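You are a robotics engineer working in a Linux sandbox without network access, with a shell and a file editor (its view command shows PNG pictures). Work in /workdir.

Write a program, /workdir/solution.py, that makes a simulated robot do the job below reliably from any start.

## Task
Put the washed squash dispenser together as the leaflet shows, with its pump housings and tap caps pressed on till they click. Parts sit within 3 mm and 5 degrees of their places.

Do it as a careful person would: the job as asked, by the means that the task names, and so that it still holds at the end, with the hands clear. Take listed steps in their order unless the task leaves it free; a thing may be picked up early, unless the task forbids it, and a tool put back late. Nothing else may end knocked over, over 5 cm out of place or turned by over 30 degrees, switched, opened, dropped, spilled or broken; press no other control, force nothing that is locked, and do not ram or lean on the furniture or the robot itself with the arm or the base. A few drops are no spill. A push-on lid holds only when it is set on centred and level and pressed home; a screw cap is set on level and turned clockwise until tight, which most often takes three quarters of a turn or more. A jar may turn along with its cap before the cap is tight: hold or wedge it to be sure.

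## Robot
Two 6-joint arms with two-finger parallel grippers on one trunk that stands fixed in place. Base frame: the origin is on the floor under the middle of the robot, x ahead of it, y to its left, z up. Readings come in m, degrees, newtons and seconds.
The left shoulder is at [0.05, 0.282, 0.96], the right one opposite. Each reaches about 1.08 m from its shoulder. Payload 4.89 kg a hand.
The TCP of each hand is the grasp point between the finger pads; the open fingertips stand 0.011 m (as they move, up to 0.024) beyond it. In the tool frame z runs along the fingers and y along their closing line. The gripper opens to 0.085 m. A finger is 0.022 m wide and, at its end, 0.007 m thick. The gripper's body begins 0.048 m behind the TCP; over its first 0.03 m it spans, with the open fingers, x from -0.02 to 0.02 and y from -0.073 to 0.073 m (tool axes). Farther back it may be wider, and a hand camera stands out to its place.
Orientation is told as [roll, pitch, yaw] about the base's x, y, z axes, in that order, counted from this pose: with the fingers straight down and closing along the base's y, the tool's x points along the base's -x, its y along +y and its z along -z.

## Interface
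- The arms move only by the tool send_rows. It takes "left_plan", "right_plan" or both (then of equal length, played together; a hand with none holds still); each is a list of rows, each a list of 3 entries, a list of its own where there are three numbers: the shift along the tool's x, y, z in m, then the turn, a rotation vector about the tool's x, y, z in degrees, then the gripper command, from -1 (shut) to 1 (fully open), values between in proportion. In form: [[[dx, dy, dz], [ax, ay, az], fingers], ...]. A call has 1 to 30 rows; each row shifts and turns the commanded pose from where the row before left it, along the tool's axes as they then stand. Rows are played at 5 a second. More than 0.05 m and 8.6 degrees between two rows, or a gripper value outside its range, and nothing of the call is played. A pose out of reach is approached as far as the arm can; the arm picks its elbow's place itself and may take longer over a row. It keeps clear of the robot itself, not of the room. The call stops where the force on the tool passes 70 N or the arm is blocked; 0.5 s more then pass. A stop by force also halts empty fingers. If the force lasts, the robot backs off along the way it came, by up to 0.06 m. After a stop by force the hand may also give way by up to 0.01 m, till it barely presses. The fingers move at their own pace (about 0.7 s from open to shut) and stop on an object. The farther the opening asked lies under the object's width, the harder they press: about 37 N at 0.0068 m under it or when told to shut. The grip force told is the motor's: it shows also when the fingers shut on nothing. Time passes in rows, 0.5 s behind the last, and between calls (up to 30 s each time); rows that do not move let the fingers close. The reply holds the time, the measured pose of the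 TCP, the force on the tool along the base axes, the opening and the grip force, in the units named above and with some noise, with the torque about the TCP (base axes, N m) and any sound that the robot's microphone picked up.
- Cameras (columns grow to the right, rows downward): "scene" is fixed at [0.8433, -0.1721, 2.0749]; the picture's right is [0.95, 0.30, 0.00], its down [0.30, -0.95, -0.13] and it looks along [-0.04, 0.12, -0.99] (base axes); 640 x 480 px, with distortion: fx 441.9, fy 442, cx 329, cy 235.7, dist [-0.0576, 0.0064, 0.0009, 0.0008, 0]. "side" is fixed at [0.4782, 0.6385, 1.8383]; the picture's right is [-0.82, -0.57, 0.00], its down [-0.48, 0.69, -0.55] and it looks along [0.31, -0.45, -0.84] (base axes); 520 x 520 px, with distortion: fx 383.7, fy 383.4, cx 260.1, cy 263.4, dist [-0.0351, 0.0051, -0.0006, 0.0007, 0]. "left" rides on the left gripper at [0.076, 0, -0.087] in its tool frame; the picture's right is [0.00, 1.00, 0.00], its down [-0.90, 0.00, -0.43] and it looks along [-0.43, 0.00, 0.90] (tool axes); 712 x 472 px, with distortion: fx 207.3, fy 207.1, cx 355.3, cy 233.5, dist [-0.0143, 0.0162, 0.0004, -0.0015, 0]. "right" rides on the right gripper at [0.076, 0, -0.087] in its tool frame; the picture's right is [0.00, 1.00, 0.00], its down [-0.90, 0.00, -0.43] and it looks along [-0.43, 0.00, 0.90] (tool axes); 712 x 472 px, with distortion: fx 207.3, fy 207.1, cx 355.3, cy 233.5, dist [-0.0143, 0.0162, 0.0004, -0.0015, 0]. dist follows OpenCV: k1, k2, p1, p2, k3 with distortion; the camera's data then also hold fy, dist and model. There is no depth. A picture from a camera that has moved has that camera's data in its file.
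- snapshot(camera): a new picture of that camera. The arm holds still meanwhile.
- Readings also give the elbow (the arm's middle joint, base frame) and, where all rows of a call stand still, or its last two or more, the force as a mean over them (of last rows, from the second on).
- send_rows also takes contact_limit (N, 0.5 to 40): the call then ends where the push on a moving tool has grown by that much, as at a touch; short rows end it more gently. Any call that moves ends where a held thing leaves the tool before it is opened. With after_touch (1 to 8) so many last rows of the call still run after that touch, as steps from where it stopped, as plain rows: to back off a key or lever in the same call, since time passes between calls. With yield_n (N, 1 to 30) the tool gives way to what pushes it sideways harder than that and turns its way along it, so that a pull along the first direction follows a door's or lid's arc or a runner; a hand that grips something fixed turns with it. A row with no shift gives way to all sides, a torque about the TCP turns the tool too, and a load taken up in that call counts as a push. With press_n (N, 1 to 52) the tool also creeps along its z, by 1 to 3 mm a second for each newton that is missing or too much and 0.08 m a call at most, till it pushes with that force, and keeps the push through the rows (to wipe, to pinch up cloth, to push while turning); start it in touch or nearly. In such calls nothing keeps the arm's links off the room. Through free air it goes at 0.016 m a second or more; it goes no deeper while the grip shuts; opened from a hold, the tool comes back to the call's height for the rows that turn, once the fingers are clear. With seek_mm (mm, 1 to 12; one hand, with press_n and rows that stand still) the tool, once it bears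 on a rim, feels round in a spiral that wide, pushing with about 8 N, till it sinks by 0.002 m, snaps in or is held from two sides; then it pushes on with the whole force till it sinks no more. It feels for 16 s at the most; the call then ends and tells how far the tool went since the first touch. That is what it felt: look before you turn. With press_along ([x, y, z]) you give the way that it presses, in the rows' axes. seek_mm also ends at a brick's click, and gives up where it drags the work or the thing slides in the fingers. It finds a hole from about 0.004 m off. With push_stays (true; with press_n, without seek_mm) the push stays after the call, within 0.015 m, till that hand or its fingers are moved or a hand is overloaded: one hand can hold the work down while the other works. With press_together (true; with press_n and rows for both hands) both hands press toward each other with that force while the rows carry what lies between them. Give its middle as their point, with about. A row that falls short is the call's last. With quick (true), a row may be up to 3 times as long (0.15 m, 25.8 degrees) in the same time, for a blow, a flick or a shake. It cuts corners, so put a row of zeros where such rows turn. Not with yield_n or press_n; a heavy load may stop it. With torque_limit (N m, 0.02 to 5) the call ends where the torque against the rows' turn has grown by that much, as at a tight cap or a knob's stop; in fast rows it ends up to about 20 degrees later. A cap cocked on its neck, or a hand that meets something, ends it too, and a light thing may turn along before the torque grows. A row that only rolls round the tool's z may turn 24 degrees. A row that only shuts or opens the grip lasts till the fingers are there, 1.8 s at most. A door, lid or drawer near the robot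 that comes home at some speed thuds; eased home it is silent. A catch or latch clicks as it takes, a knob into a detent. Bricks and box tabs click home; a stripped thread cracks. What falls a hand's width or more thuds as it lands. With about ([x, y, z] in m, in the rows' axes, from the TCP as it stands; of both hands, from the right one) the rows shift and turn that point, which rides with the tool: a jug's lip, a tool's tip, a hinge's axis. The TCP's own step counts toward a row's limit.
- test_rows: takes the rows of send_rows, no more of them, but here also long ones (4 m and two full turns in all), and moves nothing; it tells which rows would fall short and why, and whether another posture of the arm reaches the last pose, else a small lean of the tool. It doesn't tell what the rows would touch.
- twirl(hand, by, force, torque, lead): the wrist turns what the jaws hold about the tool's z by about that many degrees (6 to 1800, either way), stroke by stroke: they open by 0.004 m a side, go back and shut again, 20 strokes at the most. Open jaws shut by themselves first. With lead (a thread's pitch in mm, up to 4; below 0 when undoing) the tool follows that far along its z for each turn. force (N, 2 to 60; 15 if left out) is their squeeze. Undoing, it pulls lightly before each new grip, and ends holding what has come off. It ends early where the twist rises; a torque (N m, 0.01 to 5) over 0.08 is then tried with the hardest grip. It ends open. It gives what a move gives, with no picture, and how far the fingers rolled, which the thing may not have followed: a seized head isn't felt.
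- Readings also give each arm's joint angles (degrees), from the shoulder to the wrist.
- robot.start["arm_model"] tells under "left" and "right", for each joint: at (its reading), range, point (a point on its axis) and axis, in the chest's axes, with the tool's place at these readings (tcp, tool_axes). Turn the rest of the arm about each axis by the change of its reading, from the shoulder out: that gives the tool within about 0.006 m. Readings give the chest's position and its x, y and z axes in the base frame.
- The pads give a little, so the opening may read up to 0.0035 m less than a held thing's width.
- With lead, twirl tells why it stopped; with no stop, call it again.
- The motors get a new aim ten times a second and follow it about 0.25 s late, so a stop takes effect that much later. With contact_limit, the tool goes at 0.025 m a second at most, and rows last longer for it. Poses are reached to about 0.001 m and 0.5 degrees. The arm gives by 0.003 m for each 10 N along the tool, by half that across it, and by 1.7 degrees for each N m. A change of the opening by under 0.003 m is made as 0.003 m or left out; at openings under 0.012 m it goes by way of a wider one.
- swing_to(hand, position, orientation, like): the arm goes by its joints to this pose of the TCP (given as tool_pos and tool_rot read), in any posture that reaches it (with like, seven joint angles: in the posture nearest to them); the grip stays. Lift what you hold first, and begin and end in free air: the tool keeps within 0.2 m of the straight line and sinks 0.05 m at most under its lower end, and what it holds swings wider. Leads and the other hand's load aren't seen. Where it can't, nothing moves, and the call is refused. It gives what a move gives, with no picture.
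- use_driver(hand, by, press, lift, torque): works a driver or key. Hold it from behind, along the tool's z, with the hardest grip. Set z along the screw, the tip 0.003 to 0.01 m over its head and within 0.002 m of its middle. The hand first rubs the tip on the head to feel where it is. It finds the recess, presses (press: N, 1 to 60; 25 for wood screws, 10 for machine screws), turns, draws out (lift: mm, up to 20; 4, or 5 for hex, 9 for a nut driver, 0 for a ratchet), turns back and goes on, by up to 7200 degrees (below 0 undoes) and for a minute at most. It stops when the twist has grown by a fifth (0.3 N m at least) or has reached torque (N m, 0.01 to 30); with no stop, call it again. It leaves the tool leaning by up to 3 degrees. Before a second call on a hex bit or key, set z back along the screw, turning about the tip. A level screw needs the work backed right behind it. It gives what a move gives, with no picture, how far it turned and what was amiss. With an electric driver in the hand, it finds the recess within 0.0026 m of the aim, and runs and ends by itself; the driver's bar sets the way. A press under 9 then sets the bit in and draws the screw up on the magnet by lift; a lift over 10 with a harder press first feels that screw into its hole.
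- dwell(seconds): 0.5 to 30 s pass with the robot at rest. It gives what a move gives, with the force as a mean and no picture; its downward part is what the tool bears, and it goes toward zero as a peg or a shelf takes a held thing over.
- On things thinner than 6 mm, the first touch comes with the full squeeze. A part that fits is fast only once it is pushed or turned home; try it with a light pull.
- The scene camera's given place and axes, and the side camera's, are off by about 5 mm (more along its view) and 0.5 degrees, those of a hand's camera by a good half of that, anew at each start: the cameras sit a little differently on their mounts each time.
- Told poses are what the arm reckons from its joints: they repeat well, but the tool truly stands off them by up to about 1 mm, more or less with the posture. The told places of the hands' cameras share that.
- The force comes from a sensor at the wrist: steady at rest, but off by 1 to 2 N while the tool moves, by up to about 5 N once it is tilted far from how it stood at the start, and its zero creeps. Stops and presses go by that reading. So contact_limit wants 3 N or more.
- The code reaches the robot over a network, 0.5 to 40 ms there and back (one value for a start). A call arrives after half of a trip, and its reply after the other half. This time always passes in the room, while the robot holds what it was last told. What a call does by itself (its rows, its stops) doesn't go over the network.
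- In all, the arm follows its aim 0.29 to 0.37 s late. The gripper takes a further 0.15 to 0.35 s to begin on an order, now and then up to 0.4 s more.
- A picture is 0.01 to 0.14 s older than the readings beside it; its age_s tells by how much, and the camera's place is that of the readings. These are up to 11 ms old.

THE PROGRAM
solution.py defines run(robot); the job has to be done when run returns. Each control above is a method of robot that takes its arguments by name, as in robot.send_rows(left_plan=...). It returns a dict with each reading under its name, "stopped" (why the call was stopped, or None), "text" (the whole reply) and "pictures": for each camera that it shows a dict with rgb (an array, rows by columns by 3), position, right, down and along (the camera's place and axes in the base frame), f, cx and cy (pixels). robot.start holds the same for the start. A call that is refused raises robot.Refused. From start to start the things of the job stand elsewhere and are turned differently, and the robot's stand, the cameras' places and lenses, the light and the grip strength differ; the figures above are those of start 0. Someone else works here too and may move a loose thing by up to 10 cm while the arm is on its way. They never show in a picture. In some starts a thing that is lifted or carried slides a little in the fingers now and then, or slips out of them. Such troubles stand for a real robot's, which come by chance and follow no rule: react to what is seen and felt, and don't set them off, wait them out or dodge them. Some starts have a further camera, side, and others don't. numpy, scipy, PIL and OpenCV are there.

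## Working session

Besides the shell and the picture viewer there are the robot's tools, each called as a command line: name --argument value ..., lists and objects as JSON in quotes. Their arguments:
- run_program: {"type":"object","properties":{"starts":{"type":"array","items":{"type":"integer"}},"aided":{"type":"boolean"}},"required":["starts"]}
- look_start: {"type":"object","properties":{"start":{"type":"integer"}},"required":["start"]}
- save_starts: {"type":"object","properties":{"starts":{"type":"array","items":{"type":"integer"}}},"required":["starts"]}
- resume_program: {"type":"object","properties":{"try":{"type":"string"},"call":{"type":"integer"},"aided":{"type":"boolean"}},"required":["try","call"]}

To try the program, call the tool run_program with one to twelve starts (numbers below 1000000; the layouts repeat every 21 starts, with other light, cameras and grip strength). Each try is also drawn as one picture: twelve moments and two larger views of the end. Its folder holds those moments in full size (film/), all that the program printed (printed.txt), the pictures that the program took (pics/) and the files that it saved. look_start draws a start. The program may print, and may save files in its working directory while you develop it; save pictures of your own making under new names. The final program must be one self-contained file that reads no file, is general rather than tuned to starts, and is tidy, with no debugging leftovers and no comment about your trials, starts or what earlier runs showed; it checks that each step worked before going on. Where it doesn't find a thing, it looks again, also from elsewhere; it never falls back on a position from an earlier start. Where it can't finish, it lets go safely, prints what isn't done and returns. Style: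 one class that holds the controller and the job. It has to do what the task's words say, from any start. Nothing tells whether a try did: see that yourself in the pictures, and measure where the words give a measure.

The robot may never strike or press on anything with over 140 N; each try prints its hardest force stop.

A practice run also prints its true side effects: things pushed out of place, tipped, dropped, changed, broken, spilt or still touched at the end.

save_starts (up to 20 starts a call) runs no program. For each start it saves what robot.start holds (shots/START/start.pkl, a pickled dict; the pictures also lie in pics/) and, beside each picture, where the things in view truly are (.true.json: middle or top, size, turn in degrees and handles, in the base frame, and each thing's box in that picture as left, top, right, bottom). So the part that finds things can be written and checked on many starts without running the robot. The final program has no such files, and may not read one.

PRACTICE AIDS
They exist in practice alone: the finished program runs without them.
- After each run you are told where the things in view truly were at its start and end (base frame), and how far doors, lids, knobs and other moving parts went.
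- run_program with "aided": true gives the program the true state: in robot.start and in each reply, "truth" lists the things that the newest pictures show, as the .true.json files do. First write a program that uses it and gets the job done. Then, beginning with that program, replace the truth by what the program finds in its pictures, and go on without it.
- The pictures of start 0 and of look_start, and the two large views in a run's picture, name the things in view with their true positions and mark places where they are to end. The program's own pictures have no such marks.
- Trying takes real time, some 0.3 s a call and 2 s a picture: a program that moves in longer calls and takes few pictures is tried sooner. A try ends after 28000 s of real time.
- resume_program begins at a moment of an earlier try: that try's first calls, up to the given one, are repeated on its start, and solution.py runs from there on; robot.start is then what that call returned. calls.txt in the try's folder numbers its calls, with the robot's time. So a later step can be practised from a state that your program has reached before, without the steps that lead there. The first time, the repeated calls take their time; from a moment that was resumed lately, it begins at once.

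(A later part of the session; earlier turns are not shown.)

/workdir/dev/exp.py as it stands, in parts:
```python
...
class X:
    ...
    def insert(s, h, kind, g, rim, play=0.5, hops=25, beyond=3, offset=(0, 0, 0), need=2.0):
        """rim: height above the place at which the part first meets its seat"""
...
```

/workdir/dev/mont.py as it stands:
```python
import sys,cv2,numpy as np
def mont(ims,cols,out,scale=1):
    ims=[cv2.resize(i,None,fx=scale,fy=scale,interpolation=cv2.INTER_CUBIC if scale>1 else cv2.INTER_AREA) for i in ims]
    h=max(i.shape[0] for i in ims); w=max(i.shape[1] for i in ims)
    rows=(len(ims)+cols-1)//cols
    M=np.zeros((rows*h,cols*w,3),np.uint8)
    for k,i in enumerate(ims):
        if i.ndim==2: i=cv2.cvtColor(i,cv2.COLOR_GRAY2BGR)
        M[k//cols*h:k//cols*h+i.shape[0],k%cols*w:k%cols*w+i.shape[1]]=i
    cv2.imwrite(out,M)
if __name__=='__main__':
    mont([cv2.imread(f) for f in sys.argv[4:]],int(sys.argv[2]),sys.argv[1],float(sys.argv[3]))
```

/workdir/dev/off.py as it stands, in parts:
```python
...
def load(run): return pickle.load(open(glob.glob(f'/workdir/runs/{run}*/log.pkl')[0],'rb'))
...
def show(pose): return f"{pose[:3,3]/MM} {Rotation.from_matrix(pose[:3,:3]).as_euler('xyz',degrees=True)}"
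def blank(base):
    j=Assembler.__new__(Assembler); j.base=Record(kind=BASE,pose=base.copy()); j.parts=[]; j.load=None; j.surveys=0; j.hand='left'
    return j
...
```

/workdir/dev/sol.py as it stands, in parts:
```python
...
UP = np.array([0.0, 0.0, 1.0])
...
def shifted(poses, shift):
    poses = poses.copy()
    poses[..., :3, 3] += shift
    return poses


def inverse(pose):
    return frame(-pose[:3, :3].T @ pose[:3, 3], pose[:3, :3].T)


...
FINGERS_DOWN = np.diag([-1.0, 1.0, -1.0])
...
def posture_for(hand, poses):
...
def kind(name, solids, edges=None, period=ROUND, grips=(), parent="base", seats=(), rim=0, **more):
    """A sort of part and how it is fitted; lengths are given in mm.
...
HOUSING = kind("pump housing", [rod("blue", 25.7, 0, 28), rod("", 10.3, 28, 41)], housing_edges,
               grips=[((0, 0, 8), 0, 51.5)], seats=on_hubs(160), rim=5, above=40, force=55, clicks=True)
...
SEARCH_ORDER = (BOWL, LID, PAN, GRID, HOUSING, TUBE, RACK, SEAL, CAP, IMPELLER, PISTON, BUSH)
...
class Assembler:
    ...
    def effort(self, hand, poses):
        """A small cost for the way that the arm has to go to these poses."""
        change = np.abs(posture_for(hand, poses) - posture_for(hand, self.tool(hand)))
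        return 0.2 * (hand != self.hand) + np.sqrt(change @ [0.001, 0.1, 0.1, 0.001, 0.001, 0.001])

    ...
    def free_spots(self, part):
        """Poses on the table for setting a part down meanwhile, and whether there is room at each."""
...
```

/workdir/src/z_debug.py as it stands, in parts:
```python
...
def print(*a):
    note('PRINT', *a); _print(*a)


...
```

```bash
cd /workdir && cat src/d_cameras.py src/e_finder.py src/z_debug.py dev/resume.py dev/off.py dev/v.py dev/x1.py dev/x2.py; ls runs
```

```text
# ---------------------------------------------------------------- cameras

# Each channel is a mix of red, green and blue in which a part stands out from what lies round it.
CHANNELS = {"dark": (-0.5, -0.5, 0), "light": (0.33, 0.33, 0.33), "any": (0.33, 0.33, 0.33),
            "white": (0, 0, 1), "red": (1, -1.3, 0), "blue": (-0.55, 0, 1), "steel": (-1.1, 0, 1.6)}


def make_view(picture, pose):
    rgb = np.asarray(picture["rgb"])
    return Record(rgb=rgb, pose=pose, focal=np.array([picture["f"], picture.get("fy", picture["f"])]),
                  centre=np.array([picture["cx"], picture["cy"]]), dist=np.array(picture.get("dist", [0.0] * 5)),
                  free=np.ones(rgb.shape[:2], np.uint8), channels={})


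def project(view, points):
    local = (points - view.pose[:3, 3]) @ view.pose[:3, :3]
    depth = np.maximum(local[..., 2], 1e-3)
    x, y = local[..., 0] / depth, local[..., 1] / depth
    r2 = np.minimum(x * x + y * y, 5.0)
    k1, k2, p1, p2, k3 = view.dist
    gain = 1 + r2 * (k1 + r2 * (k2 + r2 * k3))
    bent = np.stack([x * gain + 2 * p1 * x * y + p2 * (r2 + 2 * x * x),
                     y * gain + p1 * (r2 + 2 * y * y) + 2 * p2 * x * y], -1)
    return np.clip(bent * view.focal + view.centre, -5000, 5000)


def sample(image, pixels, mode=cv2.INTER_LINEAR):
    grid = pixels.astype(np.float32).reshape(-1, pixels.shape[-2], 2)
    values = cv2.remap(image, grid, None, mode, borderMode=cv2.BORDER_CONSTANT, borderValue=0)
    return values.reshape(pixels.shape[:-1] + image.shape[2:])


def cover(view, points, margin=3):
    """Mark the convex hull of these points as hiding what lies behind it."""
    hull = cv2.convexHull(project(view, points).astype(np.int32))
    cv2.fillConvexPoly(view.free, hull, 0)
    cv2.polylines(view.free, [hull], True, 0, 2 * margin + 1)


def channel(view, name):
    if name not in view.channels:
        mix = view.rgb.astype(np.float32) @ np.array(CHANNELS[name], np.float32)
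        view.channels[name] = cv2.GaussianBlur(mix, (0, 0), 0.6)
    return view.channels[name]


def match_edges(view, edges, pose, reach):
    """For each visible outline point the nearest strong edge along its normal in the picture."""
    steps = np.arange(-reach - 1, reach + 1.01, 0.25)
    found = []
    for points, tangents, outs, colour in edges(apply(inverse(pose), view.pose[:3, 3]) / MM):
        if not len(points):
            continue
        world = apply(pose, points * MM)
        pixels = project(view, world)
        seen = sample(view.free, pixels, cv2.INTER_NEAREST) > 0
        if not seen.any():
            continue
        world, pixels = world[seen], pixels[seen]
        along = project(view, world + 1e-4 * tangents[seen] @ pose[:3, :3].T) - pixels
        along /= np.linalg.norm(along, axis=1, keepdims=True) + 1e-12
        normal = along[:, ::-1] * [-1, 1]
        outward = project(view, world + 1e-4 * outs[seen] @ pose[:3, :3].T) - pixels
        normal *= np.where((normal * outward).sum(1) < 0, -1, 1)[:, None]
        line = pixels[:, None] + steps[:, None] * normal[:, None]
        profile = sum(sample(channel(view, colour), line + k * along[:, None], cv2.INTER_CUBIC) for k in (-1, 0, 1)) / 3
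        drop = profile[:, :-4] - profile[:, 4:]
        if colour == "any":
            drop = np.abs(drop)
        before, here, after = drop[:, :-2], drop[:, 1:-1], drop[:, 2:]
        merit = here * ((here >= before) & (here > after)) * np.exp(-0.5 * (steps[3:-3] / reach) ** 2)
        best = np.arange(len(merit)), merit.argmax(1)
        offset = steps[3:-3][best[1]] + 0.125 * (before - after)[best] / np.minimum((before - 2 * here + after)[best], -1e-6)
        strength = np.where(merit[best] > 0, here[best], 0)
        found.append(np.c_[points[seen] * MM, pixels + np.clip(offset, -reach - 1, reach + 1)[:, None] * normal, normal, strength])
    return np.vstack(found) if found else np.zeros((0, 8))


def fit(edges, views, guess, spread, reaches=(6, 4, 2.5, 1.5)):
    """Move a part from the guess till its outline lies on the edges in the views.

    spread: how far the guess may be off along (mm) and about (degrees) the part's axes."""
    def moved(x):
        return guess @ frame(x[:3] * MM, spin(x[3:]))

    def misses(x):
        pose = moved(x)
        return np.concatenate([((project(view, apply(pose, m[:, :3])) - m[:, 3:5]) * m[:, 5:7]).sum(1)
                               for view, m in zip(views, matches)])

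    x, stiffness = np.zeros(6), 1 / np.maximum(spread, 1e-3) ** 2
    for reach in reaches:
        matches = [match_edges(view, edges, moved(x), reach) for view in views]
        strength = np.concatenate([m[:, 7] for m in matches])
        if len(strength) < 8:
            return Record(pose=guess, score=0.0, count=0, doubt=np.array(spread, float))
        trust = np.clip((strength - 2) / 10, 0, 1)
        miss = misses(x)
        slope = np.stack([(misses(x + 1e-3 * step) - miss) / 1e-3 for step in np.eye(6)], 1)
        change = np.zeros(6)
        for width in np.geomspace(reach, max(0.35, reach / 6), 6):
            weight = trust / (1 + ((miss + slope @ change) / width) ** 2) / max(1.0, reach / 2) ** 2
            normal = slope.T @ (slope * weight[:, None]) + np.diag(stiffness)
            change = -np.linalg.solve(normal, slope.T @ (weight * miss) + stiffness * x)
        x = x + change
    good = (np.abs(misses(x)) < 0.8) & (strength > 4)
    return Record(pose=moved(x), score=good.mean(), count=int(good.sum()), doubt=np.sqrt(np.diag(np.linalg.inv(normal))))


def camera_mount(picture):
    """Where a hand's camera truly sits, from how it sees the open fingers."""
    seen = fit(gripper_edges, [make_view(picture, CAMERA_MOUNT)], np.eye(4), [3, 3, 3, 0.3, 0.3, 0.3], (20, 14, 8, 4, 2, 1.5))
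    return inverse(seen.pose) @ CAMERA_MOUNT


# ---------------------------------------------------------------- finding parts on the table

COLOURS = ("red", "blue", "dark", "pale")


def plane(area, cell, z=0.0, border=0):
    """A grid of points at the height z over an area and so many cells beyond it."""
    counts = [int(half / cell) + border for half in area.half]
    x, y = np.meshgrid(*(cell * np.arange(-count, count + 1) for count in counts), indexing="ij")
    return apply(area.pose, np.stack([x, y, np.full_like(x, z)], -1).reshape(-1, 3)).reshape(*x.shape, 3)


def tell_colours(view, table):
    """Note for each pixel how far it is red, blue, dark or pale beside the wood of the table."""
    levels = np.log(cv2.GaussianBlur(view.rgb.astype(np.float32), (0, 0), 0.6) + 12)
    pixels = project(view, plane(table, 0.01))
    wood = sample(levels, pixels)[sample(view.free, pixels, cv2.INTER_NEAREST) > 0]
    wood = wood if len(wood) > 20 else levels.reshape(-1, 3)
    warmth = wood[:, 0] - wood[:, 2]
    r, g, b = np.moveaxis(levels - np.median(wood[warmth >= np.median(warmth)], 0), -1, 0)
    red = np.clip((r - g - 0.1) / 0.35, 0, 1)
    blue = np.clip((b - r - 0.55) / 0.4, 0, 1)
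    grey = np.clip((b - r - 0.1) / 0.17, 0, 1) * (1 - blue)
    dim, black = (np.clip((-(r + g + b) / 3 - start) / 0.35, 0, 1) for start in (0.15, 0.5))
    dark = np.maximum(dim * grey, black * (1 - red) * (1 - blue))
    view.colours = np.stack([red, blue, dark, grey * (1 - black)], -1).astype(np.float32)


def colours_at(views, points):
    """For a grid of points: how far the views agree on each colour, and how far one of them rules it out."""
    total, weights, absent = 0, 1e-6, 0
    for view in views:
        pixels = project(view, points)
        seen, colours = sample(view.free, pixels, cv2.INTER_NEAREST)[..., None], sample(view.colours, pixels)
        weight = seen / ((points - view.pose[:3, 3]) ** 2).sum(-1, keepdims=True)
        total, weights = total + weight * colours, weights + weight
        absent = np.maximum(absent, seen * (1 - colours))
    return Record(present=np.float32(total / weights), absent=np.float32(np.where(weights > 1e-3, absent, 0.6)))


def candidates(sort, views, area, count, rest):
    """Likely poses in the area, with their scores: there each of the part's solids is filled with
    its colour, and that colour ends round it. rest: how the part lies on the table."""
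    corners = apply(rest, sort.skin)
    size = np.hypot(corners[:, 0], corners[:, 1]).max()
    cell = 0.002 if size < 0.04 else 0.004
    period = sort.period if tilt_of(rest) % 180 < 1 else 360
    yaws = np.arange(0, max(period, 1), np.degrees(2.5 * cell / size))
    heights = corners[:, 2].min() + np.ptp(corners[:, 2]) * np.array([0.1, 0.45, 0.9])
    border = int(size / cell) + 6
    layers = [colours_at(views, plane(area, cell, z, border)) for z in heights]
    near = np.stack([plane(Record(pose=np.eye(4), half=(0, 0)), cell, z, border) for z in heights])

    def share(images, masks):
        return sum(cv2.filter2D(image, -1, mask / masks.sum())[border:-border, border:-border]
                   for image, mask in zip(images, masks) if mask.any())

    def match(solid, points):
        colour, depth = COLOURS.index(solid.colour), distance(solid, points) / cell
        inside = np.clip(0.5 - depth, 0, 1)
        round_it = (np.abs(depth - 2.8) < 1.3) * (inside.max((1, 2), keepdims=True) > 0.5)
        return (share([layer.present[..., colour] for layer in layers], inside)
                * share([layer.absent[..., colour] for layer in layers], 1.0 * round_it) ** 2)

    places = plane(area, cell)
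    for sector in np.array_split(yaws, max(1, period // 60)):
        scores = [np.min([match(solid, apply(inverse(upright(yaw=yaw) @ rest), near))
                          for solid in sort.solids if solid.colour], 0) for yaw in sector]
        best, which = np.max(scores, 0), np.argmax(scores, 0)
        for _ in range(count):
            at = np.unravel_index(best.argmax(), best.shape)
            yield Record(score=best[at], pose=upright(places[at], yaw_of(area.pose) + sector[which[at]]) @ rest)
            best[np.linalg.norm(places - places[at], axis=-1) < max(size, 0.015)] = -1


def on_table(sort, slack):
    """How far a fit may move a part that stands on the table (mm, degrees)."""
    return [slack, slack, 0.5, 0.01, 0.01, 0.01 if sort.period == ROUND else slack]


def find(sort, views, area, count=1):
    """The best poses of a sort of part in the area, by its colours and its outline together."""
    found = sorted(candidates(sort, views, area, count + 2, frame(sort.foot * UP)), key=lambda each: -each.score)[:count + 6]
    for each in found if sort.edges else ():
        outline = fit(sort.edges, views, each.pose, on_table(sort, 4), (5, 3, 2, 1.5))
        each.pose, each.score = outline.pose, each.score * outline.score
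    chosen = []
    for each in sorted(found, key=lambda each: -each.score):
        if not any(overlap(sort, each.pose, other.pose) for other in chosen):
            chosen.append(each)
    return chosen[:count]


def overlap(sort, first, second):
    middle, body = apply(inverse(second) @ first, sort.solids[0].centre), sort.solids[0]
    return np.hypot(*(middle - body.centre)[:2]) < 1.9 * (body.half[:2].min() + body.radius)


# ================================================================ development only
import pickle, time, traceback
np.set_printoptions(precision=1, suppress=True, linewidth=200)
LOG, LINES, BRIEF = [], [], []
_find, _fit, _print = find, fit, print


def note(*a):
    LINES.append(' '.join(str(x) for x in a))


def print(*a):
    note('PRINT', *a); _print(*a)


def show(pose):
    return f"{pose[:3,3]/MM} {Rotation.from_matrix(pose[:3,:3]).as_euler('xyz',degrees=True)}".replace('  ', ' ').replace('  ', ' ')


def find(sort, views, area, count=1, *a, **k):
    found = _find(sort, views, area, count, *a, **k)
    note('   find', sort.name, ' '.join(f"{f.score:.2f}@{f.pose[0,3]/MM:.0f},{f.pose[1,3]/MM:.0f},{yaw_of(f.pose):.0f}" + (f",tilt{tilt_of(f.pose):.0f}" if tilt_of(f.pose) > 5 else '') for f in found))
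    return found


def fit(edges, views, guess, *a, **k):
    found = _fit(edges, views, guess, *a, **k)
    caller = traceback.extract_stack()[-2].name
    if caller not in ('find', '<listcomp>', 'take_stock'):
        note(f'   fit {caller} {found.score:.2f}/{found.count} d', show(inverse(guess) @ found.pose))
    return found


class Spy:
    def __init__(self, robot):
        self.robot, self.start, self.Refused, self.calls = robot, robot.start, robot.Refused, 0

    def snapshot(self, **k):
        self.calls += 1
        self.shot = self.robot.snapshot(**k)
        return self.shot

    def send_rows(self, **k):
        self.calls += 1
        reply = self.robot.send_rows(**k)
        extra = [l for l in reply['text'].split('\n') if not l.startswith(('left_', 'right_', 'left j', 'right j', 'stops so', 'clock', 'chest', 'done'))
                 and 'as much as was asked' not in l]
        if extra: note(f'   TEXT #{self.calls}', [e[:170] for e in extra])
        return reply


class Debug(Assembler):
    def look(self, camera=None):
        view = Assembler.look(self, camera)
        if camera: return view
        o = self.robot.shot
        self.truth = o.get('truth')
        pic = dict(o['pictures'][self.hand]); pic['rgb'] = cv2.imencode('.png', np.asarray(pic['rgb']))[1]
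        tag = '/'.join(f.name for f in traceback.extract_stack()[-5:-1] if f.filename == __file__ or 1)
        LOG.append(dict(tag=tag, hand=self.hand, pic=pic, tool=self.tool(), mounts=self.mounts, mount=self.mounts[self.hand], gap=self.gap(), truth=self.truth, call=self.robot.calls,
                        base=self.base and self.base.pose, clock=self.reply['clock'], parts=[(p.kind.name, p.pose, bool(p.seat)) for p in self.parts],
                        load=self.load and (self.load.part.kind.name, self.load.held)))
        if 'view_over' not in tag: note(f'   look {len(LOG)-1}', self.tell(self.load.part.kind, self.tool() @ self.load.held) if self.load else '')
        return view

    def tell(self, sort, pose):
        near = [t for t in self.truth or [] if t['name'] == sort.name]
        if not near: return ''
        mid = apply(pose, [-0.045 * (sort is BOWL), 0, 0])
        t = min(near, key=lambda t: np.hypot(*(t['centre'][:2] - mid[:2])))
        d = np.r_[t['centre'][:2], t['foot_top_z'][0]] - mid
        yaw = (t['yaw'] + 90 - yaw_of(pose) + 90) % 180 - 90 if sort.period else 0
        return f"truth-est {np.round(d / MM)} tilt {t['tilt']} yaw {yaw:.0f}"

    def plan(self, sort):
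        t = time.time()
        way = Assembler.plan(self, sort)
        a, b = way.start @ way.grasp.tool, way.end @ way.grasp.tool
        text = (f"{sort.name} {way.hand} cost {way.cost:.1f} lean {180-tilt_of(a):.0f} w{way.grasp.width/MM:.0f} from {a[:3,3]/MM} roll {posture_for(way.hand,a)[5]:.0f} "
                f"to {b[:3,3]/MM} roll {posture_for(way.hand,b)[5]:.0f} {'' if way.seat else 'SETDOWN'} {time.time()-t:.1f}s")
        note(f"== #{self.robot.calls} t={self.reply['clock']:.0f}", text)
        return way

    def grip(self, gap):
        Assembler.grip(self, gap)
        if not gap: note(f"   grip {self.gap()/MM:.1f} {self.reply[self.hand+'_grip_force']}N")

    def lower(self, depth, *a, **k):
        f0 = self.force()
        r = Assembler.lower(self, depth, *a, **k)
        goal = traceback.sys._getframe(1).f_locals.get('goal')
        note(f'   lower #{self.robot.calls}', 'free' if r else 'touch', (self.tool() - goal)[:3, 3] / MM if goal is not None else '', 'F', self.force() - f0)
        return r

    def feel_in(self, goal, *a):
        n = len(LINES)
        r = Assembler.feel_in(self, goal, *a)
        hops = sum('lower' in l for l in LINES[n:])
        BRIEF.append(self.load.part.kind.name.split()[-1][:4] + (str(hops) if hops != 1 else '') + ('!' if r is None else ''))
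        return r

    def press_home(self, goal, free, back):
        n = self.robot.calls
        r = Assembler.press_home(self, goal, free, back)
        if self.robot.calls > n: note('   press', r, self.robot.calls - n, 'steps', (self.tool() - goal)[:3, 3] / MM, 'F', self.force() - free)
        return r

    def check(self, part):
        try:
            Assembler.check(self, part)
        finally:
            note('   placed', part.kind.name, self.tell(part.kind, part.pose))


STATE = None


def restored(robot):
    job = Debug.__new__(Debug)
    job.robot, job.reply = Spy(robot), robot.start
    job.robot.calls = STATE['call']
    job.mounts, job.hand, job.clicked, job.surveys = STATE['mounts'], STATE['hand'], False, 1
    job.aim, job.fingers = job.tool(), min(job.gap(), OPEN)
    kinds = {sort.name: sort for sort in SEARCH_ORDER}
    job.base, job.load = Record(kind=BASE, pose=STATE['base'], seat=None), None
    job.parts = [Record(kind=kinds[name], pose=pose, seat=None) for name, pose, seated in STATE['parts']]
    for sort in dict.fromkeys(id(s) for s in LEAFLET_ORDER):
        for part, (_, _, seated) in zip(job.parts, STATE['parts']):
            if seated and id(part.kind) == sort:
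                part.seat = min(job.free_seats(part.kind), key=lambda seat: apart(seat.parent.pose @ seat.place, part.pose))
    if STATE['load']:
        name, held = STATE['load']
        sort = kinds[name]
        part = [p for p in job.parts if p.kind is sort and not p.seat][0]
        tools = [(apart(t @ g.tool, inverse(held)) + angle_between(t @ g.tool, inverse(held)) / 1000, i) for i, g in enumerate(sort.grasps) for t in sort.turns]
        job.load, job.fingers = Record(part=part, grasp=sort.grasps[min(tools)[1]], held=held), 0
    return job


def way_for_load(job):
    part = job.load.part
    here = job.tool() @ job.load.held
    seat = min(job.free_seats(part.kind), key=lambda seat: apart(seat.parent.pose @ seat.place, here))
    end = min(seat.parent.pose @ seat.place @ part.kind.turns, key=lambda pose: angle_between(pose, here))
    return Record(part=part, seat=seat, end=end, grasp=job.load.grasp, hand=job.hand)


def experiment(job):
    if job.load:
        job.fit_in(way_for_load(job))
    job.assemble()


def run(robot):
    job = restored(robot) if STATE else Debug(Spy(robot))
    t = time.time()
    try:
        experiment(job) if STATE else job.run()
    except Exception:
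        note(traceback.format_exc()); _print(traceback.format_exc()[-600:])
    finally:
        _print(' '.join(BRIEF), f'{time.time()-t:.0f}s')
        pickle.dump(LOG, open('log.pkl', 'wb'))
        open('notes.txt', 'w').write('\n'.join(LINES) + '\n')
"""resume.py RUN LOOK [codefile]: builds solution.py that starts with the state logged at that look; prints the call to resume at."""
import sys,pickle,base64,subprocess,glob,os
run,i=sys.argv[1],int(sys.argv[2])
d=[p for p in glob.glob(f'/workdir/runs/{run}*') if os.path.basename(p)==run] or glob.glob(f'/workdir/runs/{run}*')
log=pickle.load(open(d[0]+'/log.pkl','rb')); k=log[i]
state=dict(mounts={**k.get('mounts',{}),**{e['hand']:e['mount'] for e in log}},hand=k['hand'],base=k['base'],parts=k['parts'],load=k['load'],call=k['call']-1)
subprocess.run('/workdir/build.sh',check=True)
code=open(sys.argv[3]).read() if len(sys.argv)>3 else ''
open('/workdir/solution.py','a').write(f"\nimport base64\nSTATE = pickle.loads(base64.b64decode({base64.b64encode(pickle.dumps(state))!r}))\n"+code)
print(os.path.basename(d[0]),'call',k['call']-1,k['tag'],k['load'] and k['load'][0])
import sys,pickle,glob,time
sys.path.insert(0,'/workdir/dev')
import sol
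from sol import *
from mont import mont
np.set_printoptions(precision=1,suppress=True,linewidth=200)
def load(run): return pickle.load(open(glob.glob(f'/workdir/runs/{run}*/log.pkl')[0],'rb'))
def view(k,mask=True):
    p=dict(k['pic']); p['rgb']=cv2.imdecode(p['rgb'],1)
    v=make_view(p,k['tool']@k['mount'])
    if mask:
        for b in hand_blocks(k['gap']): cover(v,apply(k['tool'],b),1)
    return v
def show(pose): return f"{pose[:3,3]/MM} {Rotation.from_matrix(pose[:3,:3]).as_euler('xyz',degrees=True)}"
def blank(base):
    j=Assembler.__new__(Assembler); j.base=Record(kind=BASE,pose=base.copy()); j.parts=[]; j.load=None; j.surveys=0; j.hand='left'
    return j
def draw(v,edges,pose,s=3,box=None,gamma=0.7):
    pts=[project(v,apply(pose,e[0]*MM)) for e in edges(apply(inverse(pose),v.pose[:3,3])/MM) if len(e[0])]
    P=np.vstack(pts)
    x0,y0=np.maximum(P.min(0)-15,0).astype(int); x1,y1=np.minimum(P.max(0)+15,v.rgb.shape[1::-1]).astype(int)
    if box: x0,y0,x1,y1=box
    im=cv2.resize(v.rgb[y0:y1,x0:x1,::-1],None,fx=s,fy=s,interpolation=cv2.INTER_CUBIC)
    im=(255*(im/255.)**gamma).astype(np.uint8)
    fr=sample(v.free,P,cv2.INTER_NEAREST)
    for p,f in zip(P,fr): cv2.circle(im,(int((p[0]-x0+.5)*s),int((p[1]-y0+.5)*s)),1,(0,255,0) if f else (255,0,255),-1)
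    return im
import sys; sys.path.insert(0,'/workdir/dev')
from off import *
log=load(sys.argv[1])
ims=[]
for i in map(int,sys.argv[3:]):
    v=view(log[i]); im=(255*(v.rgb[:,:,::-1]/255.)**0.7).astype(np.uint8).copy()
    cv2.putText(im,str(i),(5,20),0,0.7,(0,255,255),2); ims.append(im)
n=int(sys.argv[2]); ims+= [ims[0]*0]*(-len(ims)%n)
cv2.imwrite('/tmp/m.png',np.vstack([np.hstack(ims[i:i+n]) for i in range(0,len(ims),n)]))
def experiment(job):
    way = way_for_load(job)
    job.push_seal_down = lambda seal: None
    job.check = lambda part: None
    job.fit_in(way)
    seal = way.part
    job.look(); note('after release', job.tell(SEAL, seal.pose))
    seal.pose = job.base.pose @ frame([*seal.seat.place[:2, 3], DECK])
    gap, top = 0.047, apply(seal.pose, 0.01 * UP)
    choices = list(product(range(0, 360, 10), LEANS))
    poses = np.array([pinch(top, heading, lean, gap) for heading, lean in choices])
    costs = job.costs(job.hand, poses, 0.056, 0.05, seal) + job.effort(job.hand, poses)
    goal = poses[(costs + [LEANS[lean] for _, lean in choices]).argmin()]
    note('lean', 180 - tilt_of(goal), 'feasible', {lean: int(np.isfinite(costs[[l == lean for _, l in choices]]).sum()) for lean in LEANS})
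    ahead = goal[:3, 2] * [1, 1, 0]; ahead /= np.linalg.norm(ahead)
    job.fingers = gap
    job.swing(shifted(goal, 0.045 * UP))
    job.hover(shifted(goal, 0.031 * UP + 0.004 * ahead))
    free = job.force()
    for i in range(34):
        push = job.force() - free
        if push[2] > 35: break
        job.move(shifted(job.aim, np.clip(push * [0.22, 0.22, 0], -2, 2) * MM - 0.002 * UP), still=2)
        if i % 2: job.look()
        note((job.tool() - goal)[:3, 3] / MM, job.force() - free, round(job.gap() / MM, 1), job.reply[job.hand + '_grip_force'], job.tell(SEAL, seal.pose)[19:] if i % 2 else '')
    job.move(job.tool(), still=1); job.grip(0.06); job.rise(0.06); job.look(); note(job.tell(SEAL, seal.pose))
def experiment(job):
    way = way_for_load(job)
    seat = way.seat
    place = upright(seat.place[:3, 3], yaw_of(inverse(seat.parent.pose) @ way.end))
    goal = job.line_up(seat, place)
    job.feel_in(goal, 1)
    free = job.force()
    for i in range(30):
        push = job.force() - free
        if push[2] > 40: break
        job.move(shifted(job.aim, np.clip(push * [0.22, 0.22, 0], -2, 2) * MM - 0.002 * UP), still=2)
        if i % 3 == 2: job.look()
        note((job.tool() - goal)[:3, 3] / MM, job.force() - free, round(job.gap() / MM, 1), job.tell(IMPELLER, job.tool() @ job.load.held) if i % 3 == 2 else '')
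    job.let_go(); job.look(); note(job.tell(IMPELLER, seat.parent.pose @ place))
002_start1
003_start0
004_start0
005_start0
006_start0
007_start0
008_start0
009_start0
010_start0
011_start0
012_start0
013_start0
014_start0
015_start0
016_start1
016_start14
016_start5
016_start6
017_start0
018_start1
018_start14
018_start2
018_start3
018_start4
018_start5
019_start3
020_start3
021_start3
022_start3
023_start1
```

```bash
cd /workdir && ls runs/018_start4; grep -n "PRINT\|TEXT" runs/018_start4/notes.txt | tail -30; tail -50 runs/018_start4/notes.txt | cut -c1-220; tail -8 runs/018_start4/calls.txt | cut -c1-400
```

```text
calls.txt
film
film.png
log.pkl
notes.txt
pics
printed.txt
solution.py
173:PRINT trying again: the impeller doesn't go in
186:PRINT trying again: the impeller isn't where it was
226:   TEXT #415 ['heard: snap']
272:PRINT trying again: the pump housing doesn't go in
273:   TEXT #562 ['stopped in row 18 (right hand): the force on the tool passed its limit at 100 N (the readings are from after the stop); the commanded pose is now the measured one']
274:PRINT stopped: the arm was stopped: stopped in row 18 (right hand): the force on the tool passed its limit at 100 N (the readings are from after the stop); the commanded pose is now the measured one; not done: pump housing, spray tube, spray tube, dispenser bowl, dispenser bowl, tap piston, tap piston, tap cap, tap cap, bowl lid, bowl lid
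   lower #402 touch [ 0.1 -0.1  2.9] F [-0.4  0.8 -0.2]
   TEXT #415 ['heard: snap']
   press True 12 steps [-0.6  0.5 -0.5] F [ 1.5  0.7 33.2]
   look 75 
   fit check 1.00/95 d [-1.4 0.1 1.5] [ 0.4 -0.2 -0. ]
   placed pump housing 
== #420 t=741 pump housing right cost 1.2 lean 40 w52 from [737.4 197.8 770.3] roll -157 to [894.1  62.4 934.2] roll -149  0.1s
   look 76 
   fit approach 0.98/81 d [ 0.2 -0.2 0.3] [ 0. -0. -0.]
== #422 t=744 pump housing right cost 1.0 lean 40 w52 from [737.7 197.7 770.6] roll -157 to [894.1  62.4 934.2] roll -149  0.1s
   grip 51.7 37.0N
   look 77 
   fit measure_load 0.69/45 d [ 0.8 0. -0.4] [-0.2 -0.1 0. ]
   look 78 
   fit measure_load 0.71/46 d [-0. 0. 0.3] [ 0. -0.2 -0. ]
   look 79 
   fit measure_load 0.66/43 d [0. 0. 0.1] [-0. -0.1 0. ]
   fit line_up 0.72/275 d [-0.3 1.1 -0.2] [-0. -0. -0.2]
   lower #435 touch [-0.1  0.4  4.8] F [0.  0.  1.2]
   lower #439 touch [ 0.1 -0.6  5.1] F [ 0.3 -0.5  1.3]
   lower #444 touch [0.5 0.5 4.8] F [-0.2 -0.5  1.2]
   lower #449 touch [-0.9  0.3  4.8] F [-0.3  0.3  1.5]
   lower #454 touch [ 0.8 -0.2  4.8] F [0.1 0.3 0.9]
   lower #459 touch [-0.6 -0.5  4.7] F [0.1 0.2 0.3]
   lower #464 touch [-0.5  1.4  4.9] F [-0.7 -0.3  1.5]
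   lower #469 touch [0.6 1.2 4.5] F [0.  0.  1.5]
   lower #474 touch [ 0.4 -0.5  4.7] F [0.5 0.  0.3]
   lower #479 touch [1.  0.1 4.6] F [-0.7 -0.1  1.7]
   lower #484 touch [-0.8 -1.   4.3] F [-0.4 -0.1  0.7]
   lower #489 touch [ 0.2 -0.8  4.8] F [-0.4 -0.2  1. ]
   look 80 
   fit measure_load 0.72/47 d [-0. 0. 0.3] [-0. -0. 0.]
   look 81 
   fit measure_load 0.77/50 d [-0.1 -0. 0.2] [0. 0.1 0. ]
   fit line_up 0.70/269 d [ 0.2 -0.2 0.1] [-0. -0. -0.]
   lower #503 touch [-0.1 -0.5  4.8] F [0.1 0.7 1.2]
   lower #508 touch [-0.4  0.6  5. ] F [-0.1  0.2  1.4]
   lower #513 touch [0.7 0.  5. ] F [0.2 0.7 1.5]
   lower #518 touch [0.2 0.9 4.9] F [-0.8  0.1  1.1]
   lower #523 touch [-0.9 -0.5  4.9] F [-0.1 -0.3  1.2]
   lower #528 touch [ 0.5 -1.1  4.9] F [-0.2 -0.1  1.7]
   lower #533 touch [-0.5  0.7  4.9] F [0.4 0.7 1.3]
   lower #538 touch [0.9 0.6 4.8] F [-0.2  0.   1. ]
   lower #542 touch [-0.1  0.2  4.9] F [-0.1  0.5  1.1]
   lower #547 touch [ 0.2 -0.8  5. ] F [-0.3  0.3  1.2]
   lower #552 touch [ 1.2 -0.4  4.9] F [ 0.4 -0.7  1.1]
   lower #557 touch [-1.1  0.5  4.9] F [-0.3  0.6  1. ]
PRINT trying again: the pump housing doesn't go in
   TEXT #562 ['stopped in row 18 (right hand): the force on the tool passed its limit at 100 N (the readings are from after the stop); the commanded pose is now the measured one']
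PRINT stopped: the arm was stopped: stopped in row 18 (right hand): the force on the tool passed its limit at 100 N (the readings are from after the stop); the commanded pose is now the measured one; not done: pump housi
556 917.6 s send_rows
557 919.1 s send_rows
558 920.3 s send_rows
559 921.1 s send_rows
560 922.7 s send_rows
561 924.3 s send_rows
562 928.9 s send_rows
563 934.5 s send_rows
```

```bash
cd /workdir && for s in 1 2 14; do echo "--- $s"; head -24 runs/018_start$s/notes.txt | cut -c1-160; done
```

```text
--- 1
   fit camera_mount 0.89/174 d [-0.8 3.8 3.1] [ 0. -0.2 -0.2]
   fit camera_mount 0.92/181 d [ 0.7 2. -1.3] [0. 0. 0.]
   find base 0.36@898,9,0
   find dispenser bowl 0.55@924,236,5 0.02@983,-217,116
   find bowl lid 0.89@909,-523,101 0.88@984,433,125
   find drip pan 0.66@674,-40,180
   find drip grid 0.87@642,301,2
   find pump housing 0.68@713,193,0 0.64@753,-199,0
   find spray tube 0.56@645,-380,0 0.50@664,-334,0
   find rack 0.69@656,-357,160
   find bowl seal 0.83@779,461,0 0.80@671,526,0
   find tap cap 0.62@688,107,0 0.55@637,-450,0
   find impeller 0.86@863,-373,0 0.81@776,-331,0
   find tap piston 0.17@725,-260,0 0.14@658,-247,0
   find pump bush 0.84@640,-183,0 0.76@621,-222,0
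== #20 t=50 drip pan left cost 2.6 lean 32 w3 from [ 666.2 -143.6  776.3] roll 145 to [ 760.8 -104.3  793.2] roll 152  0.0s
   look 8 
   fit approach 0.86/72 d [-0. 0.2 -0.1] [-0. 0. 0.2]
== #23 t=76 drip pan left cost 2.1 lean 32 w3 from [ 666.7 -143.4  776.2] roll 145 to [ 760.8 -104.3  793.2] roll 152  0.0s
   grip 2.8 45.5N
   look 9 truth-est [-1. -0. -0.] tilt 1 yaw -0
   fit measure_load 0.82/61 d [-0.6 0. -0.5] [-0.1 -0.4 -0. ]
   look 10 truth-est [-1.  0.  0.] tilt 0 yaw -0
   fit measure_load 0.51/38 d [-2.8 -0. -0.1] [-0. -0.3 0. ]
--- 2
   fit camera_mount 0.91/179 d [ 1.1 -0.7 0.8] [-0.1 -0. 0.1]
   fit camera_mount 0.94/184 d [ 1.7 0.8 -0.7] [ 0.2 0.1 -0.1]
   find base 0.45@905,111,-0
   find dispenser bowl 0.57@931,-121,-1 0.47@959,375,22
   find bowl lid 0.91@909,-331,69 0.79@857,549,2
   find drip pan 0.73@654,128,169
   find drip grid 0.77@637,401,-0
   find pump housing 0.66@754,328,-0 0.64@753,-398,-0
   find spray tube 0.72@630,-316,-0 0.66@634,-267,-0
   find rack 0.68@632,-288,-0
   find bowl seal 0.84@722,426,-0 0.78@713,566,-0
   find tap cap 0.63@656,-138,-0 0.44@641,556,-0
   find impeller 0.92@737,-124,-0 0.92@632,-74,-0
   find tap piston 0.27@683,-224,-0 0.22@871,-216,-0
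   find pump bush 0.73@771,-338,-0 0.66@691,-55,-0
== #20 t=50 drip pan right cost 2.2 lean 40 w3 from [623.9  28.9 775.6] roll -139 to [758.7  -4.2 792.4] roll -159  0.0s
   look 8 
   fit approach 1.00/91 d [-0.2 -0.5 -1. ] [-0. -0. -0.2]
== #23 t=77 drip pan right cost 1.7 lean 40 w3 from [623.2  28.5 774.6] roll -139 to [758.7  -4.2 792.4] roll -159  0.0s
   grip 2.9 32.4N
   look 9 truth-est [-0.  0.  0.] tilt 1 yaw -1
   fit measure_load 0.94/58 d [-0.1 0. -0.5] [-0.4 0.3 0.1]
   look 10 truth-est [-0.  1.  1.] tilt 0 yaw 0
   fit measure_load 0.44/28 d [-1.1 -0. -0.4] [-0.4 0.2 -1.2]
--- 14
   fit camera_mount 0.91/179 d [ 2.5 0.4 -5.6] [ 0. -0.1 0. ]
   fit camera_mount 1.00/196 d [-2. -2.8 1.9] [-0.1 0. 0.1]
   find base 0.47@748,-516,-45
   find dispenser bowl 0.49@959,-420,-42 0.48@611,-721,-46
   find bowl lid 0.96@464,-798,-39 0.92@1058,-264,101
   find drip pan 0.77@569,-352,127
   find drip grid 0.69@766,-129,-42
   find pump housing 0.67@789,-302,-45 0.59@382,-633,-45
   find spray tube 0.78@292,-681,-45 0.71@265,-723,-45
   find rack 0.67@282,-697,-34
   find bowl seal 0.92@910,-169,-45 0.91@1001,-100,-45
   find tap cap 0.58@473,-551,-45 0.54@719,-265,-45
   find impeller 0.93@321,-565,-45 0.91@355,-750,-45
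   find tap piston 0.31@412,-572,-45 0.29@238,-651,-45
   find pump bush 0.81@396,-532,-45 0.77@334,-817,-45
== #19 t=45 drip pan right cost 1.5 lean 40 w3 from [ 646.9 -283.2  775.6] roll -118 to [ 716.  -357.2  792.4] roll -139  0.1s
   look 8 
   fit approach 1.00/92 d [ 0.2 0.1 -0.1] [-0. -0. 0.]
== #21 t=62 drip pan right cost 1.3 lean 40 w3 from [ 647.  -283.3  775.4] roll -118 to [ 716.  -357.2  792.4] roll -139  0.0s
   grip 2.7 31.7N
   look 9 truth-est [ 0.  1. -1.] tilt 1 yaw 0
   fit measure_load 1.00/73 d [-0.2 0. -0.7] [0.6 0.2 0. ]
   look 10 truth-est [-0. -0.  0.] tilt 0 yaw 0
   fit measure_load 0.45/33 d [-0.9 0. -0.3] [ 0.2 -0.4 1. ]
```

```bash
cd /workdir && cat > /tmp/a.py <<'E'
import sys; sys.path.insert(0,'/workdir/dev')
from off import *
log=load('018_start4')
k=log[-1]
kinds={s.name:s for s in SEARCH_ORDER}
j=blank(k['base']); j.hand='right'
j.parts=[Record(kind=kinds[n],pose=p,seat=s or None) for n,p,s in k['parts']]
for p in j.parts: print(p.kind.name,show(p.pose),p.seat)
part=[p for p in j.parts if p.kind is HOUSING and not p.seat][0]
j.load=Record(part=part,grasp=HOUSING.grasps[0],held=k['load'][1])
tool=k['tool']
j.reply={'right_tool_pos':tool[:3,3],'right_tool_rot':Rotation.from_matrix(tool[:3,:3]@FINGERS_DOWN).as_euler('xyz',degrees=True),'right_finger_gap':.0517}
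j.fingers=0
spots,free=j.free_spots(part)
tools=shifted(spots[free]@inverse(j.load.held),0.004*UP)
costs=j.costs('right',tools,0.0675,0.05)+j.effort('right',tools)
print(free.sum(),np.isfinite(costs).sum(),costs.min(),show(spots[free][costs.argmin()]))
print(posture_for('right',tools[costs.argmin()]))
E
python3 /tmp/a.py; cat runs/018_start4/printed.txt | tail -5 | cut -c1-300; ls runs/018_start4/film
```

```text
drip pan [768.5  -0.4 751.7] [-0.  -0.  -0.1] True
drip grid [768.5  -0.7 756. ] [-0. -0. -0.] True
bowl seal [900.5  62.9 875.8] [-0. -0. -0.] True
bowl seal [900.9 -63.5 875. ] [-0. -0. -0.] True
impeller [900.7 -64.1 904.2] [-0.  0. 50.] True
pump bush [901.1  61.9 904.9] [ -0.  -0. -10.] True
pump bush [900.6 -63.8 905.2] [  0.   -0.  -70.1] True
dispenser bowl [981.2 264.  738.6] [ 0.  -0.  -9.2] None
bowl lid [ 833.8 -486.7  739.3] [-0.   0.   2.7] None
bowl lid [896.4 447.1 738.5] [ -0.    0.  100.4] None
pump housing [901.2 -64.8 899.2] [ -0.  -0. -20.] True
pump housing [744.8 198.9 739.6] [-0.   0.   9.9] None
spray tube [ 669.  -395.   744.4] [-0.   0.  -0.1] None
spray tube [ 673.2 -445.   744.4] [-0.  -0.  -0.1] None
rack [ 672.  -416.6  740. ] [ 0.   0.  -0.1] None
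tap cap [ 660.8 -290.5  740. ] [-0.   0.  -0.1] None
tap cap [648.3 146.6 739.6] [ 0.   0.  -0.1] None
impeller [901.   61.8 904.8] [ -0.   -0.  -10.1] True
tap piston [ 776.9 -402.6  740.1] [-0.  -0.  -0.1] None
tap piston [ 979.4 -430.7  739.7] [-0.  -0.  -0.1] None
312 96 1.5313966061339896 [ 889.9 -280.7  739. ] [ -0.   -0.  -30.2]
[   7.     0.6   -0.1   33.5  -22.6 -149.6]
trying again: the impeller doesn't go in
trying again: the impeller isn't where it was
trying again: the pump housing doesn't go in
stopped: the arm was stopped: stopped in row 18 (right hand): the force on the tool passed its limit at 100 N (the readings are from after the stop); the commanded pose is now the measured one; not done: pump housing, spray tube, spray tube, dispenser bowl, dispenser bowl, tap piston, tap piston, ta
pan grid seal seal bush bush impe impe12! impe12! impe2 hous hous12! hous12! 1201s
00_0s.png
01_41s.png
02_82s.png
03_128s.png
04_166s.png
05_231s.png
06_292s.png
07_409s.png
08_504s.png
09_700s.png
10_818s.png
11_935s.png
```

View /workdir/runs/018_start4/film.png

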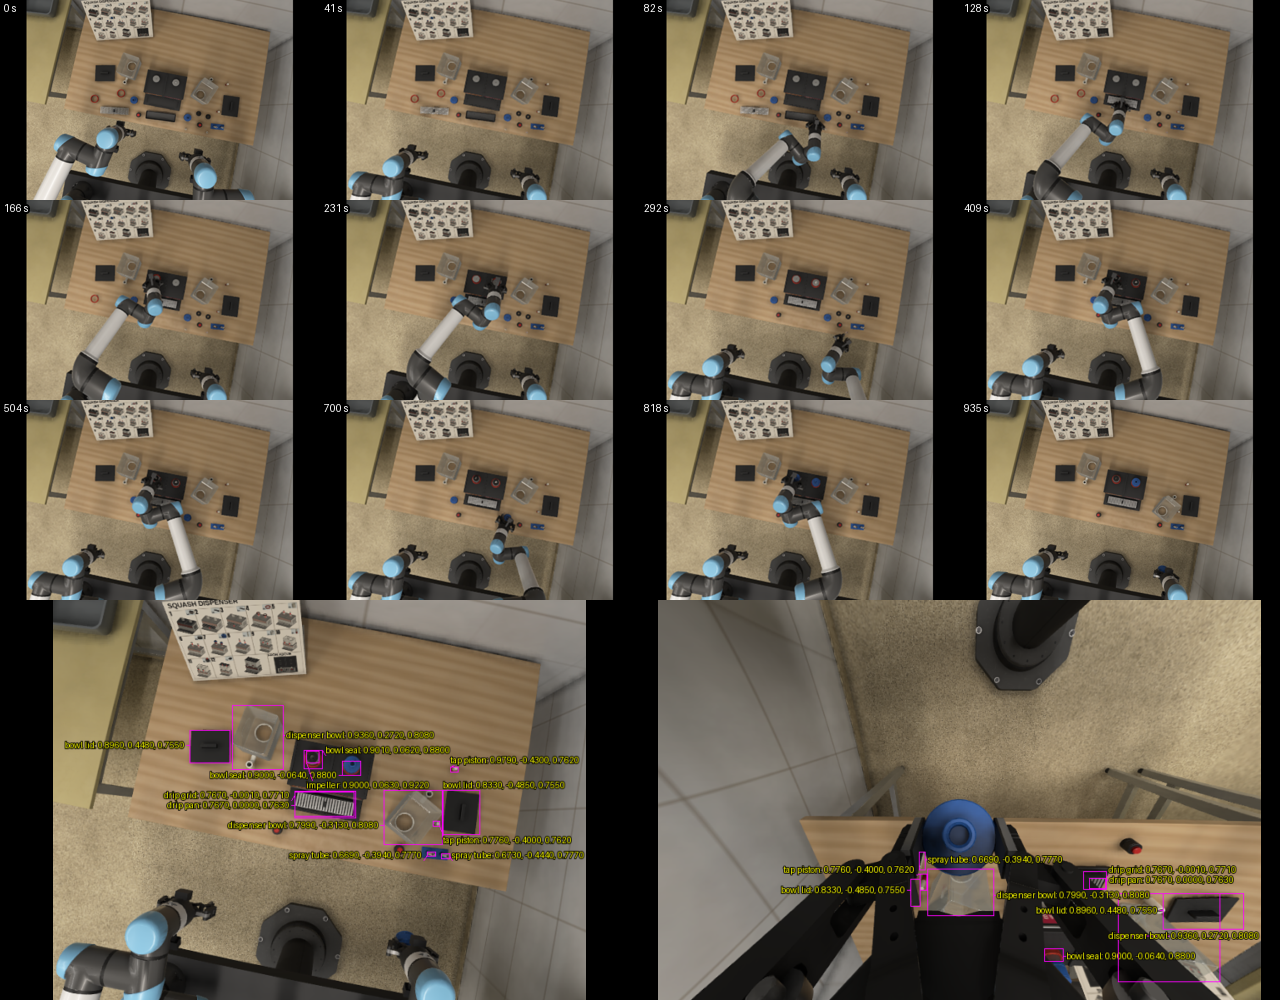

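```bash
cd /workdir && cat dev/stock.py; grep -h "find dispenser" runs/01[678]*/notes.txt | head -60; cat > /tmp/a.py <<'E'
import sys; sys.path.insert(0,'/workdir/dev')
from off import *
for r in ['018_start1/','018_start4/']:
    log=pickle.load(open(f'/workdir/runs/{r}log.pkl','rb'))
    print(r,[i for i,k in enumerate(log) if 'view_over' in k['tag']])
    for k in log[:8]:
        for t in k['truth']:
            if t['name']=='dispenser bowl': print(t['centre'],t['yaw'],end='; ')
        print()
E
python3 /tmp/a.py
```

```text
from off import *
_s=sol.find
def srch(sort,views,area,count=1,*a,**k):
    f=_s(sort,views,area,count+1,*a,**k); out.append(f"{sort.name.split()[-1]} "+'/'.join(f"{x.score:.2f}" for x in f[:count])+f"({f[-1].score:.2f})"); return f[:count]
sol.find=srch
for d in sorted(sum([glob.glob(f'/workdir/runs/{r}*') for r in sys.argv[1:]],[])):
    log=load(d.split('/')[-1]+'/'[:0]) if 0 else pickle.load(open(d+'/log.pkl','rb'))
    ks=[k for k in log if 'view_over' in k['tag']][:8]
    out=[]; j=blank(ks[0]['base']); j.take_stock([view(k) for k in ks])
    truth={(t['name'],tuple(t['centre'])):t for k in ks for t in k['truth'] or []}
    errs=[]
    for t in truth.values():
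        c=[(apply(p.pose,[-0.045,0,0] if p.kind is BOWL else [0,0,0]),p) for p in j.parts if p.kind.name==t['name']]
        if not any(t['name']==s.name for s in SEARCH_ORDER): continue
        e,p=min([(np.hypot(*(x[:2]-t['centre'][:2]))/MM,p) for x,p in c],key=lambda a:a[0],default=(999,None))
        dy=0 if not p or not p.kind.period else (yaw_of(p.pose)-t['yaw']-90+p.kind.period/2)%p.kind.period-p.kind.period/2
        if e>3 or abs(dy)>2: errs.append(f"{t['name']} {e:.0f}mm {dy:.0f}deg")
    print(d.split('/')[-1],show(j.base.pose),len(j.parts),'\n   ',' '.join(out),'\n    ERR' if errs else '',*errs)
   find dispenser bowl 0.53@996,-262,9 0.46@1028,242,9
   find dispenser bowl 0.44@1045,-244,9
   find dispenser bowl 0.55@924,236,5 0.02@983,-217,116
   find dispenser bowl 0.51@925,237,5 0.02@963,-255,-153
   find dispenser bowl 0.47@924,236,5 0.04@1080,-247,172
   find dispenser bowl 0.55@924,236,5 0.04@1078,-247,-172
   find dispenser bowl 0.46@924,236,5 0.02@980,-254,-152
   find dispenser bowl 0.44@925,236,5 0.05@1080,-240,-171
   find dispenser bowl 0.55@924,236,5 0.05@1075,-241,-176
   find dispenser bowl 0.49@959,-420,-42 0.48@611,-721,-46
   find dispenser bowl 0.54@611,-721,-46 0.51@959,-421,-42
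   find dispenser bowl 0.45@611,-721,-46 0.05@909,-382,-161
   find dispenser bowl 0.56@611,-721,-46 0.52@960,-420,-42
   find dispenser bowl 0.54@611,-721,-46 0.52@959,-421,-42
   find dispenser bowl 0.44@611,-722,-46 0.34@960,-421,-42
   find dispenser bowl 0.50@960,-421,-42 0.47@611,-721,-46
   find dispenser bowl 0.56@611,-721,-46 0.51@959,-421,-42
   find dispenser bowl 0.57@931,-121,-1 0.47@959,375,22
   find dispenser bowl 0.57@959,375,22 0.48@931,-121,-1
   find dispenser bowl 0.53@959,376,22 0.48@931,-121,-1
   find dispenser bowl 0.55@931,-121,-1 0.47@959,375,22
   find dispenser bowl 0.55@959,375,22 0.52@931,-121,-1
   find dispenser bowl 0.53@959,376,22 0.50@930,-121,-1
   find dispenser bowl 0.45@949,-206,98 0.39@958,241,9
   find dispenser bowl 0.39@958,242,9 0.36@950,-206,99
   find dispenser bowl 0.40@958,243,9 0.33@949,-206,99
   find dispenser bowl 0.42@958,241,9 0.22@949,-207,107
   find dispenser bowl 0.53@959,242,9 0.32@950,-206,99
   find dispenser bowl 0.43@949,-206,99 0.39@958,241,9
   find dispenser bowl 0.49@949,-206,99 0.43@905,226,6
   find dispenser bowl 0.54@981,264,-9 0.42@872,-259,157
   find dispenser bowl 0.47@981,264,-9 0.42@871,-259,157
   find dispenser bowl 0.48@981,264,-9 0.06@918,-278,156
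   find dispenser bowl 0.53@933,169,2 0.52@965,-277,-0
018_start1/ [0, 1, 2, 3, 4, 5, 6, 7, 19, 20, 21, 22, 23, 24, 25, 26, 53, 54, 55, 56, 57, 58, 59, 60, 67, 68, 69, 70, 71, 72, 73, 74, 76, 77, 78, 79, 80, 81, 82, 83, 90, 91, 92, 93, 94, 95, 96, 97, 99, 100, 101, 102, 103, 104, 105, 106]
[0.879, 0.233, 0.808] -85.0; [1.044, -0.243, 0.808] 93.0; 
[0.879, 0.233, 0.808] -85.0; [1.044, -0.243, 0.808] 93.0; 
[0.879, 0.233, 0.808] -85.0; [1.044, -0.243, 0.808] 93.0; 
[0.879, 0.233, 0.808] -85.0; [1.044, -0.243, 0.808] 93.0; 
[0.879, 0.233, 0.808] -85.0; [1.044, -0.243, 0.808] 93.0; 
[0.879, 0.233, 0.808] -85.0; [1.044, -0.243, 0.808] 93.0; 
[0.879, 0.233, 0.808] -85.0; [1.044, -0.243, 0.808] 93.0; 
[0.879, 0.233, 0.808] -85.0; [1.044, -0.243, 0.808] 93.0; 
018_start4/ [0, 1, 2, 3, 4, 5, 6, 7, 49, 50, 51, 52, 53, 54, 55, 56, 58, 59, 60, 61, 62, 63, 64, 65]
[0.936, 0.272, 0.808] -99.0; [0.913, -0.275, 0.808] 67.0; 
[0.936, 0.272, 0.808] -99.0; [0.913, -0.275, 0.808] 67.0; 
[0.936, 0.272, 0.808] -99.0; [0.913, -0.275, 0.808] 67.0; 
[0.936, 0.272, 0.808] -99.0; [0.913, -0.275, 0.808] 67.0; 
[0.936, 0.272, 0.808] -99.0; [0.913, -0.275, 0.808] 67.0; 
[0.936, 0.272, 0.808] -99.0; [0.913, -0.275, 0.808] 67.0; 
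[0.936, 0.272, 0.808] -99.0; [0.913, -0.275, 0.808] 67.0; 
[0.936, 0.272, 0.808] -99.0; [0.913, -0.275, 0.808] 67.0; 
```

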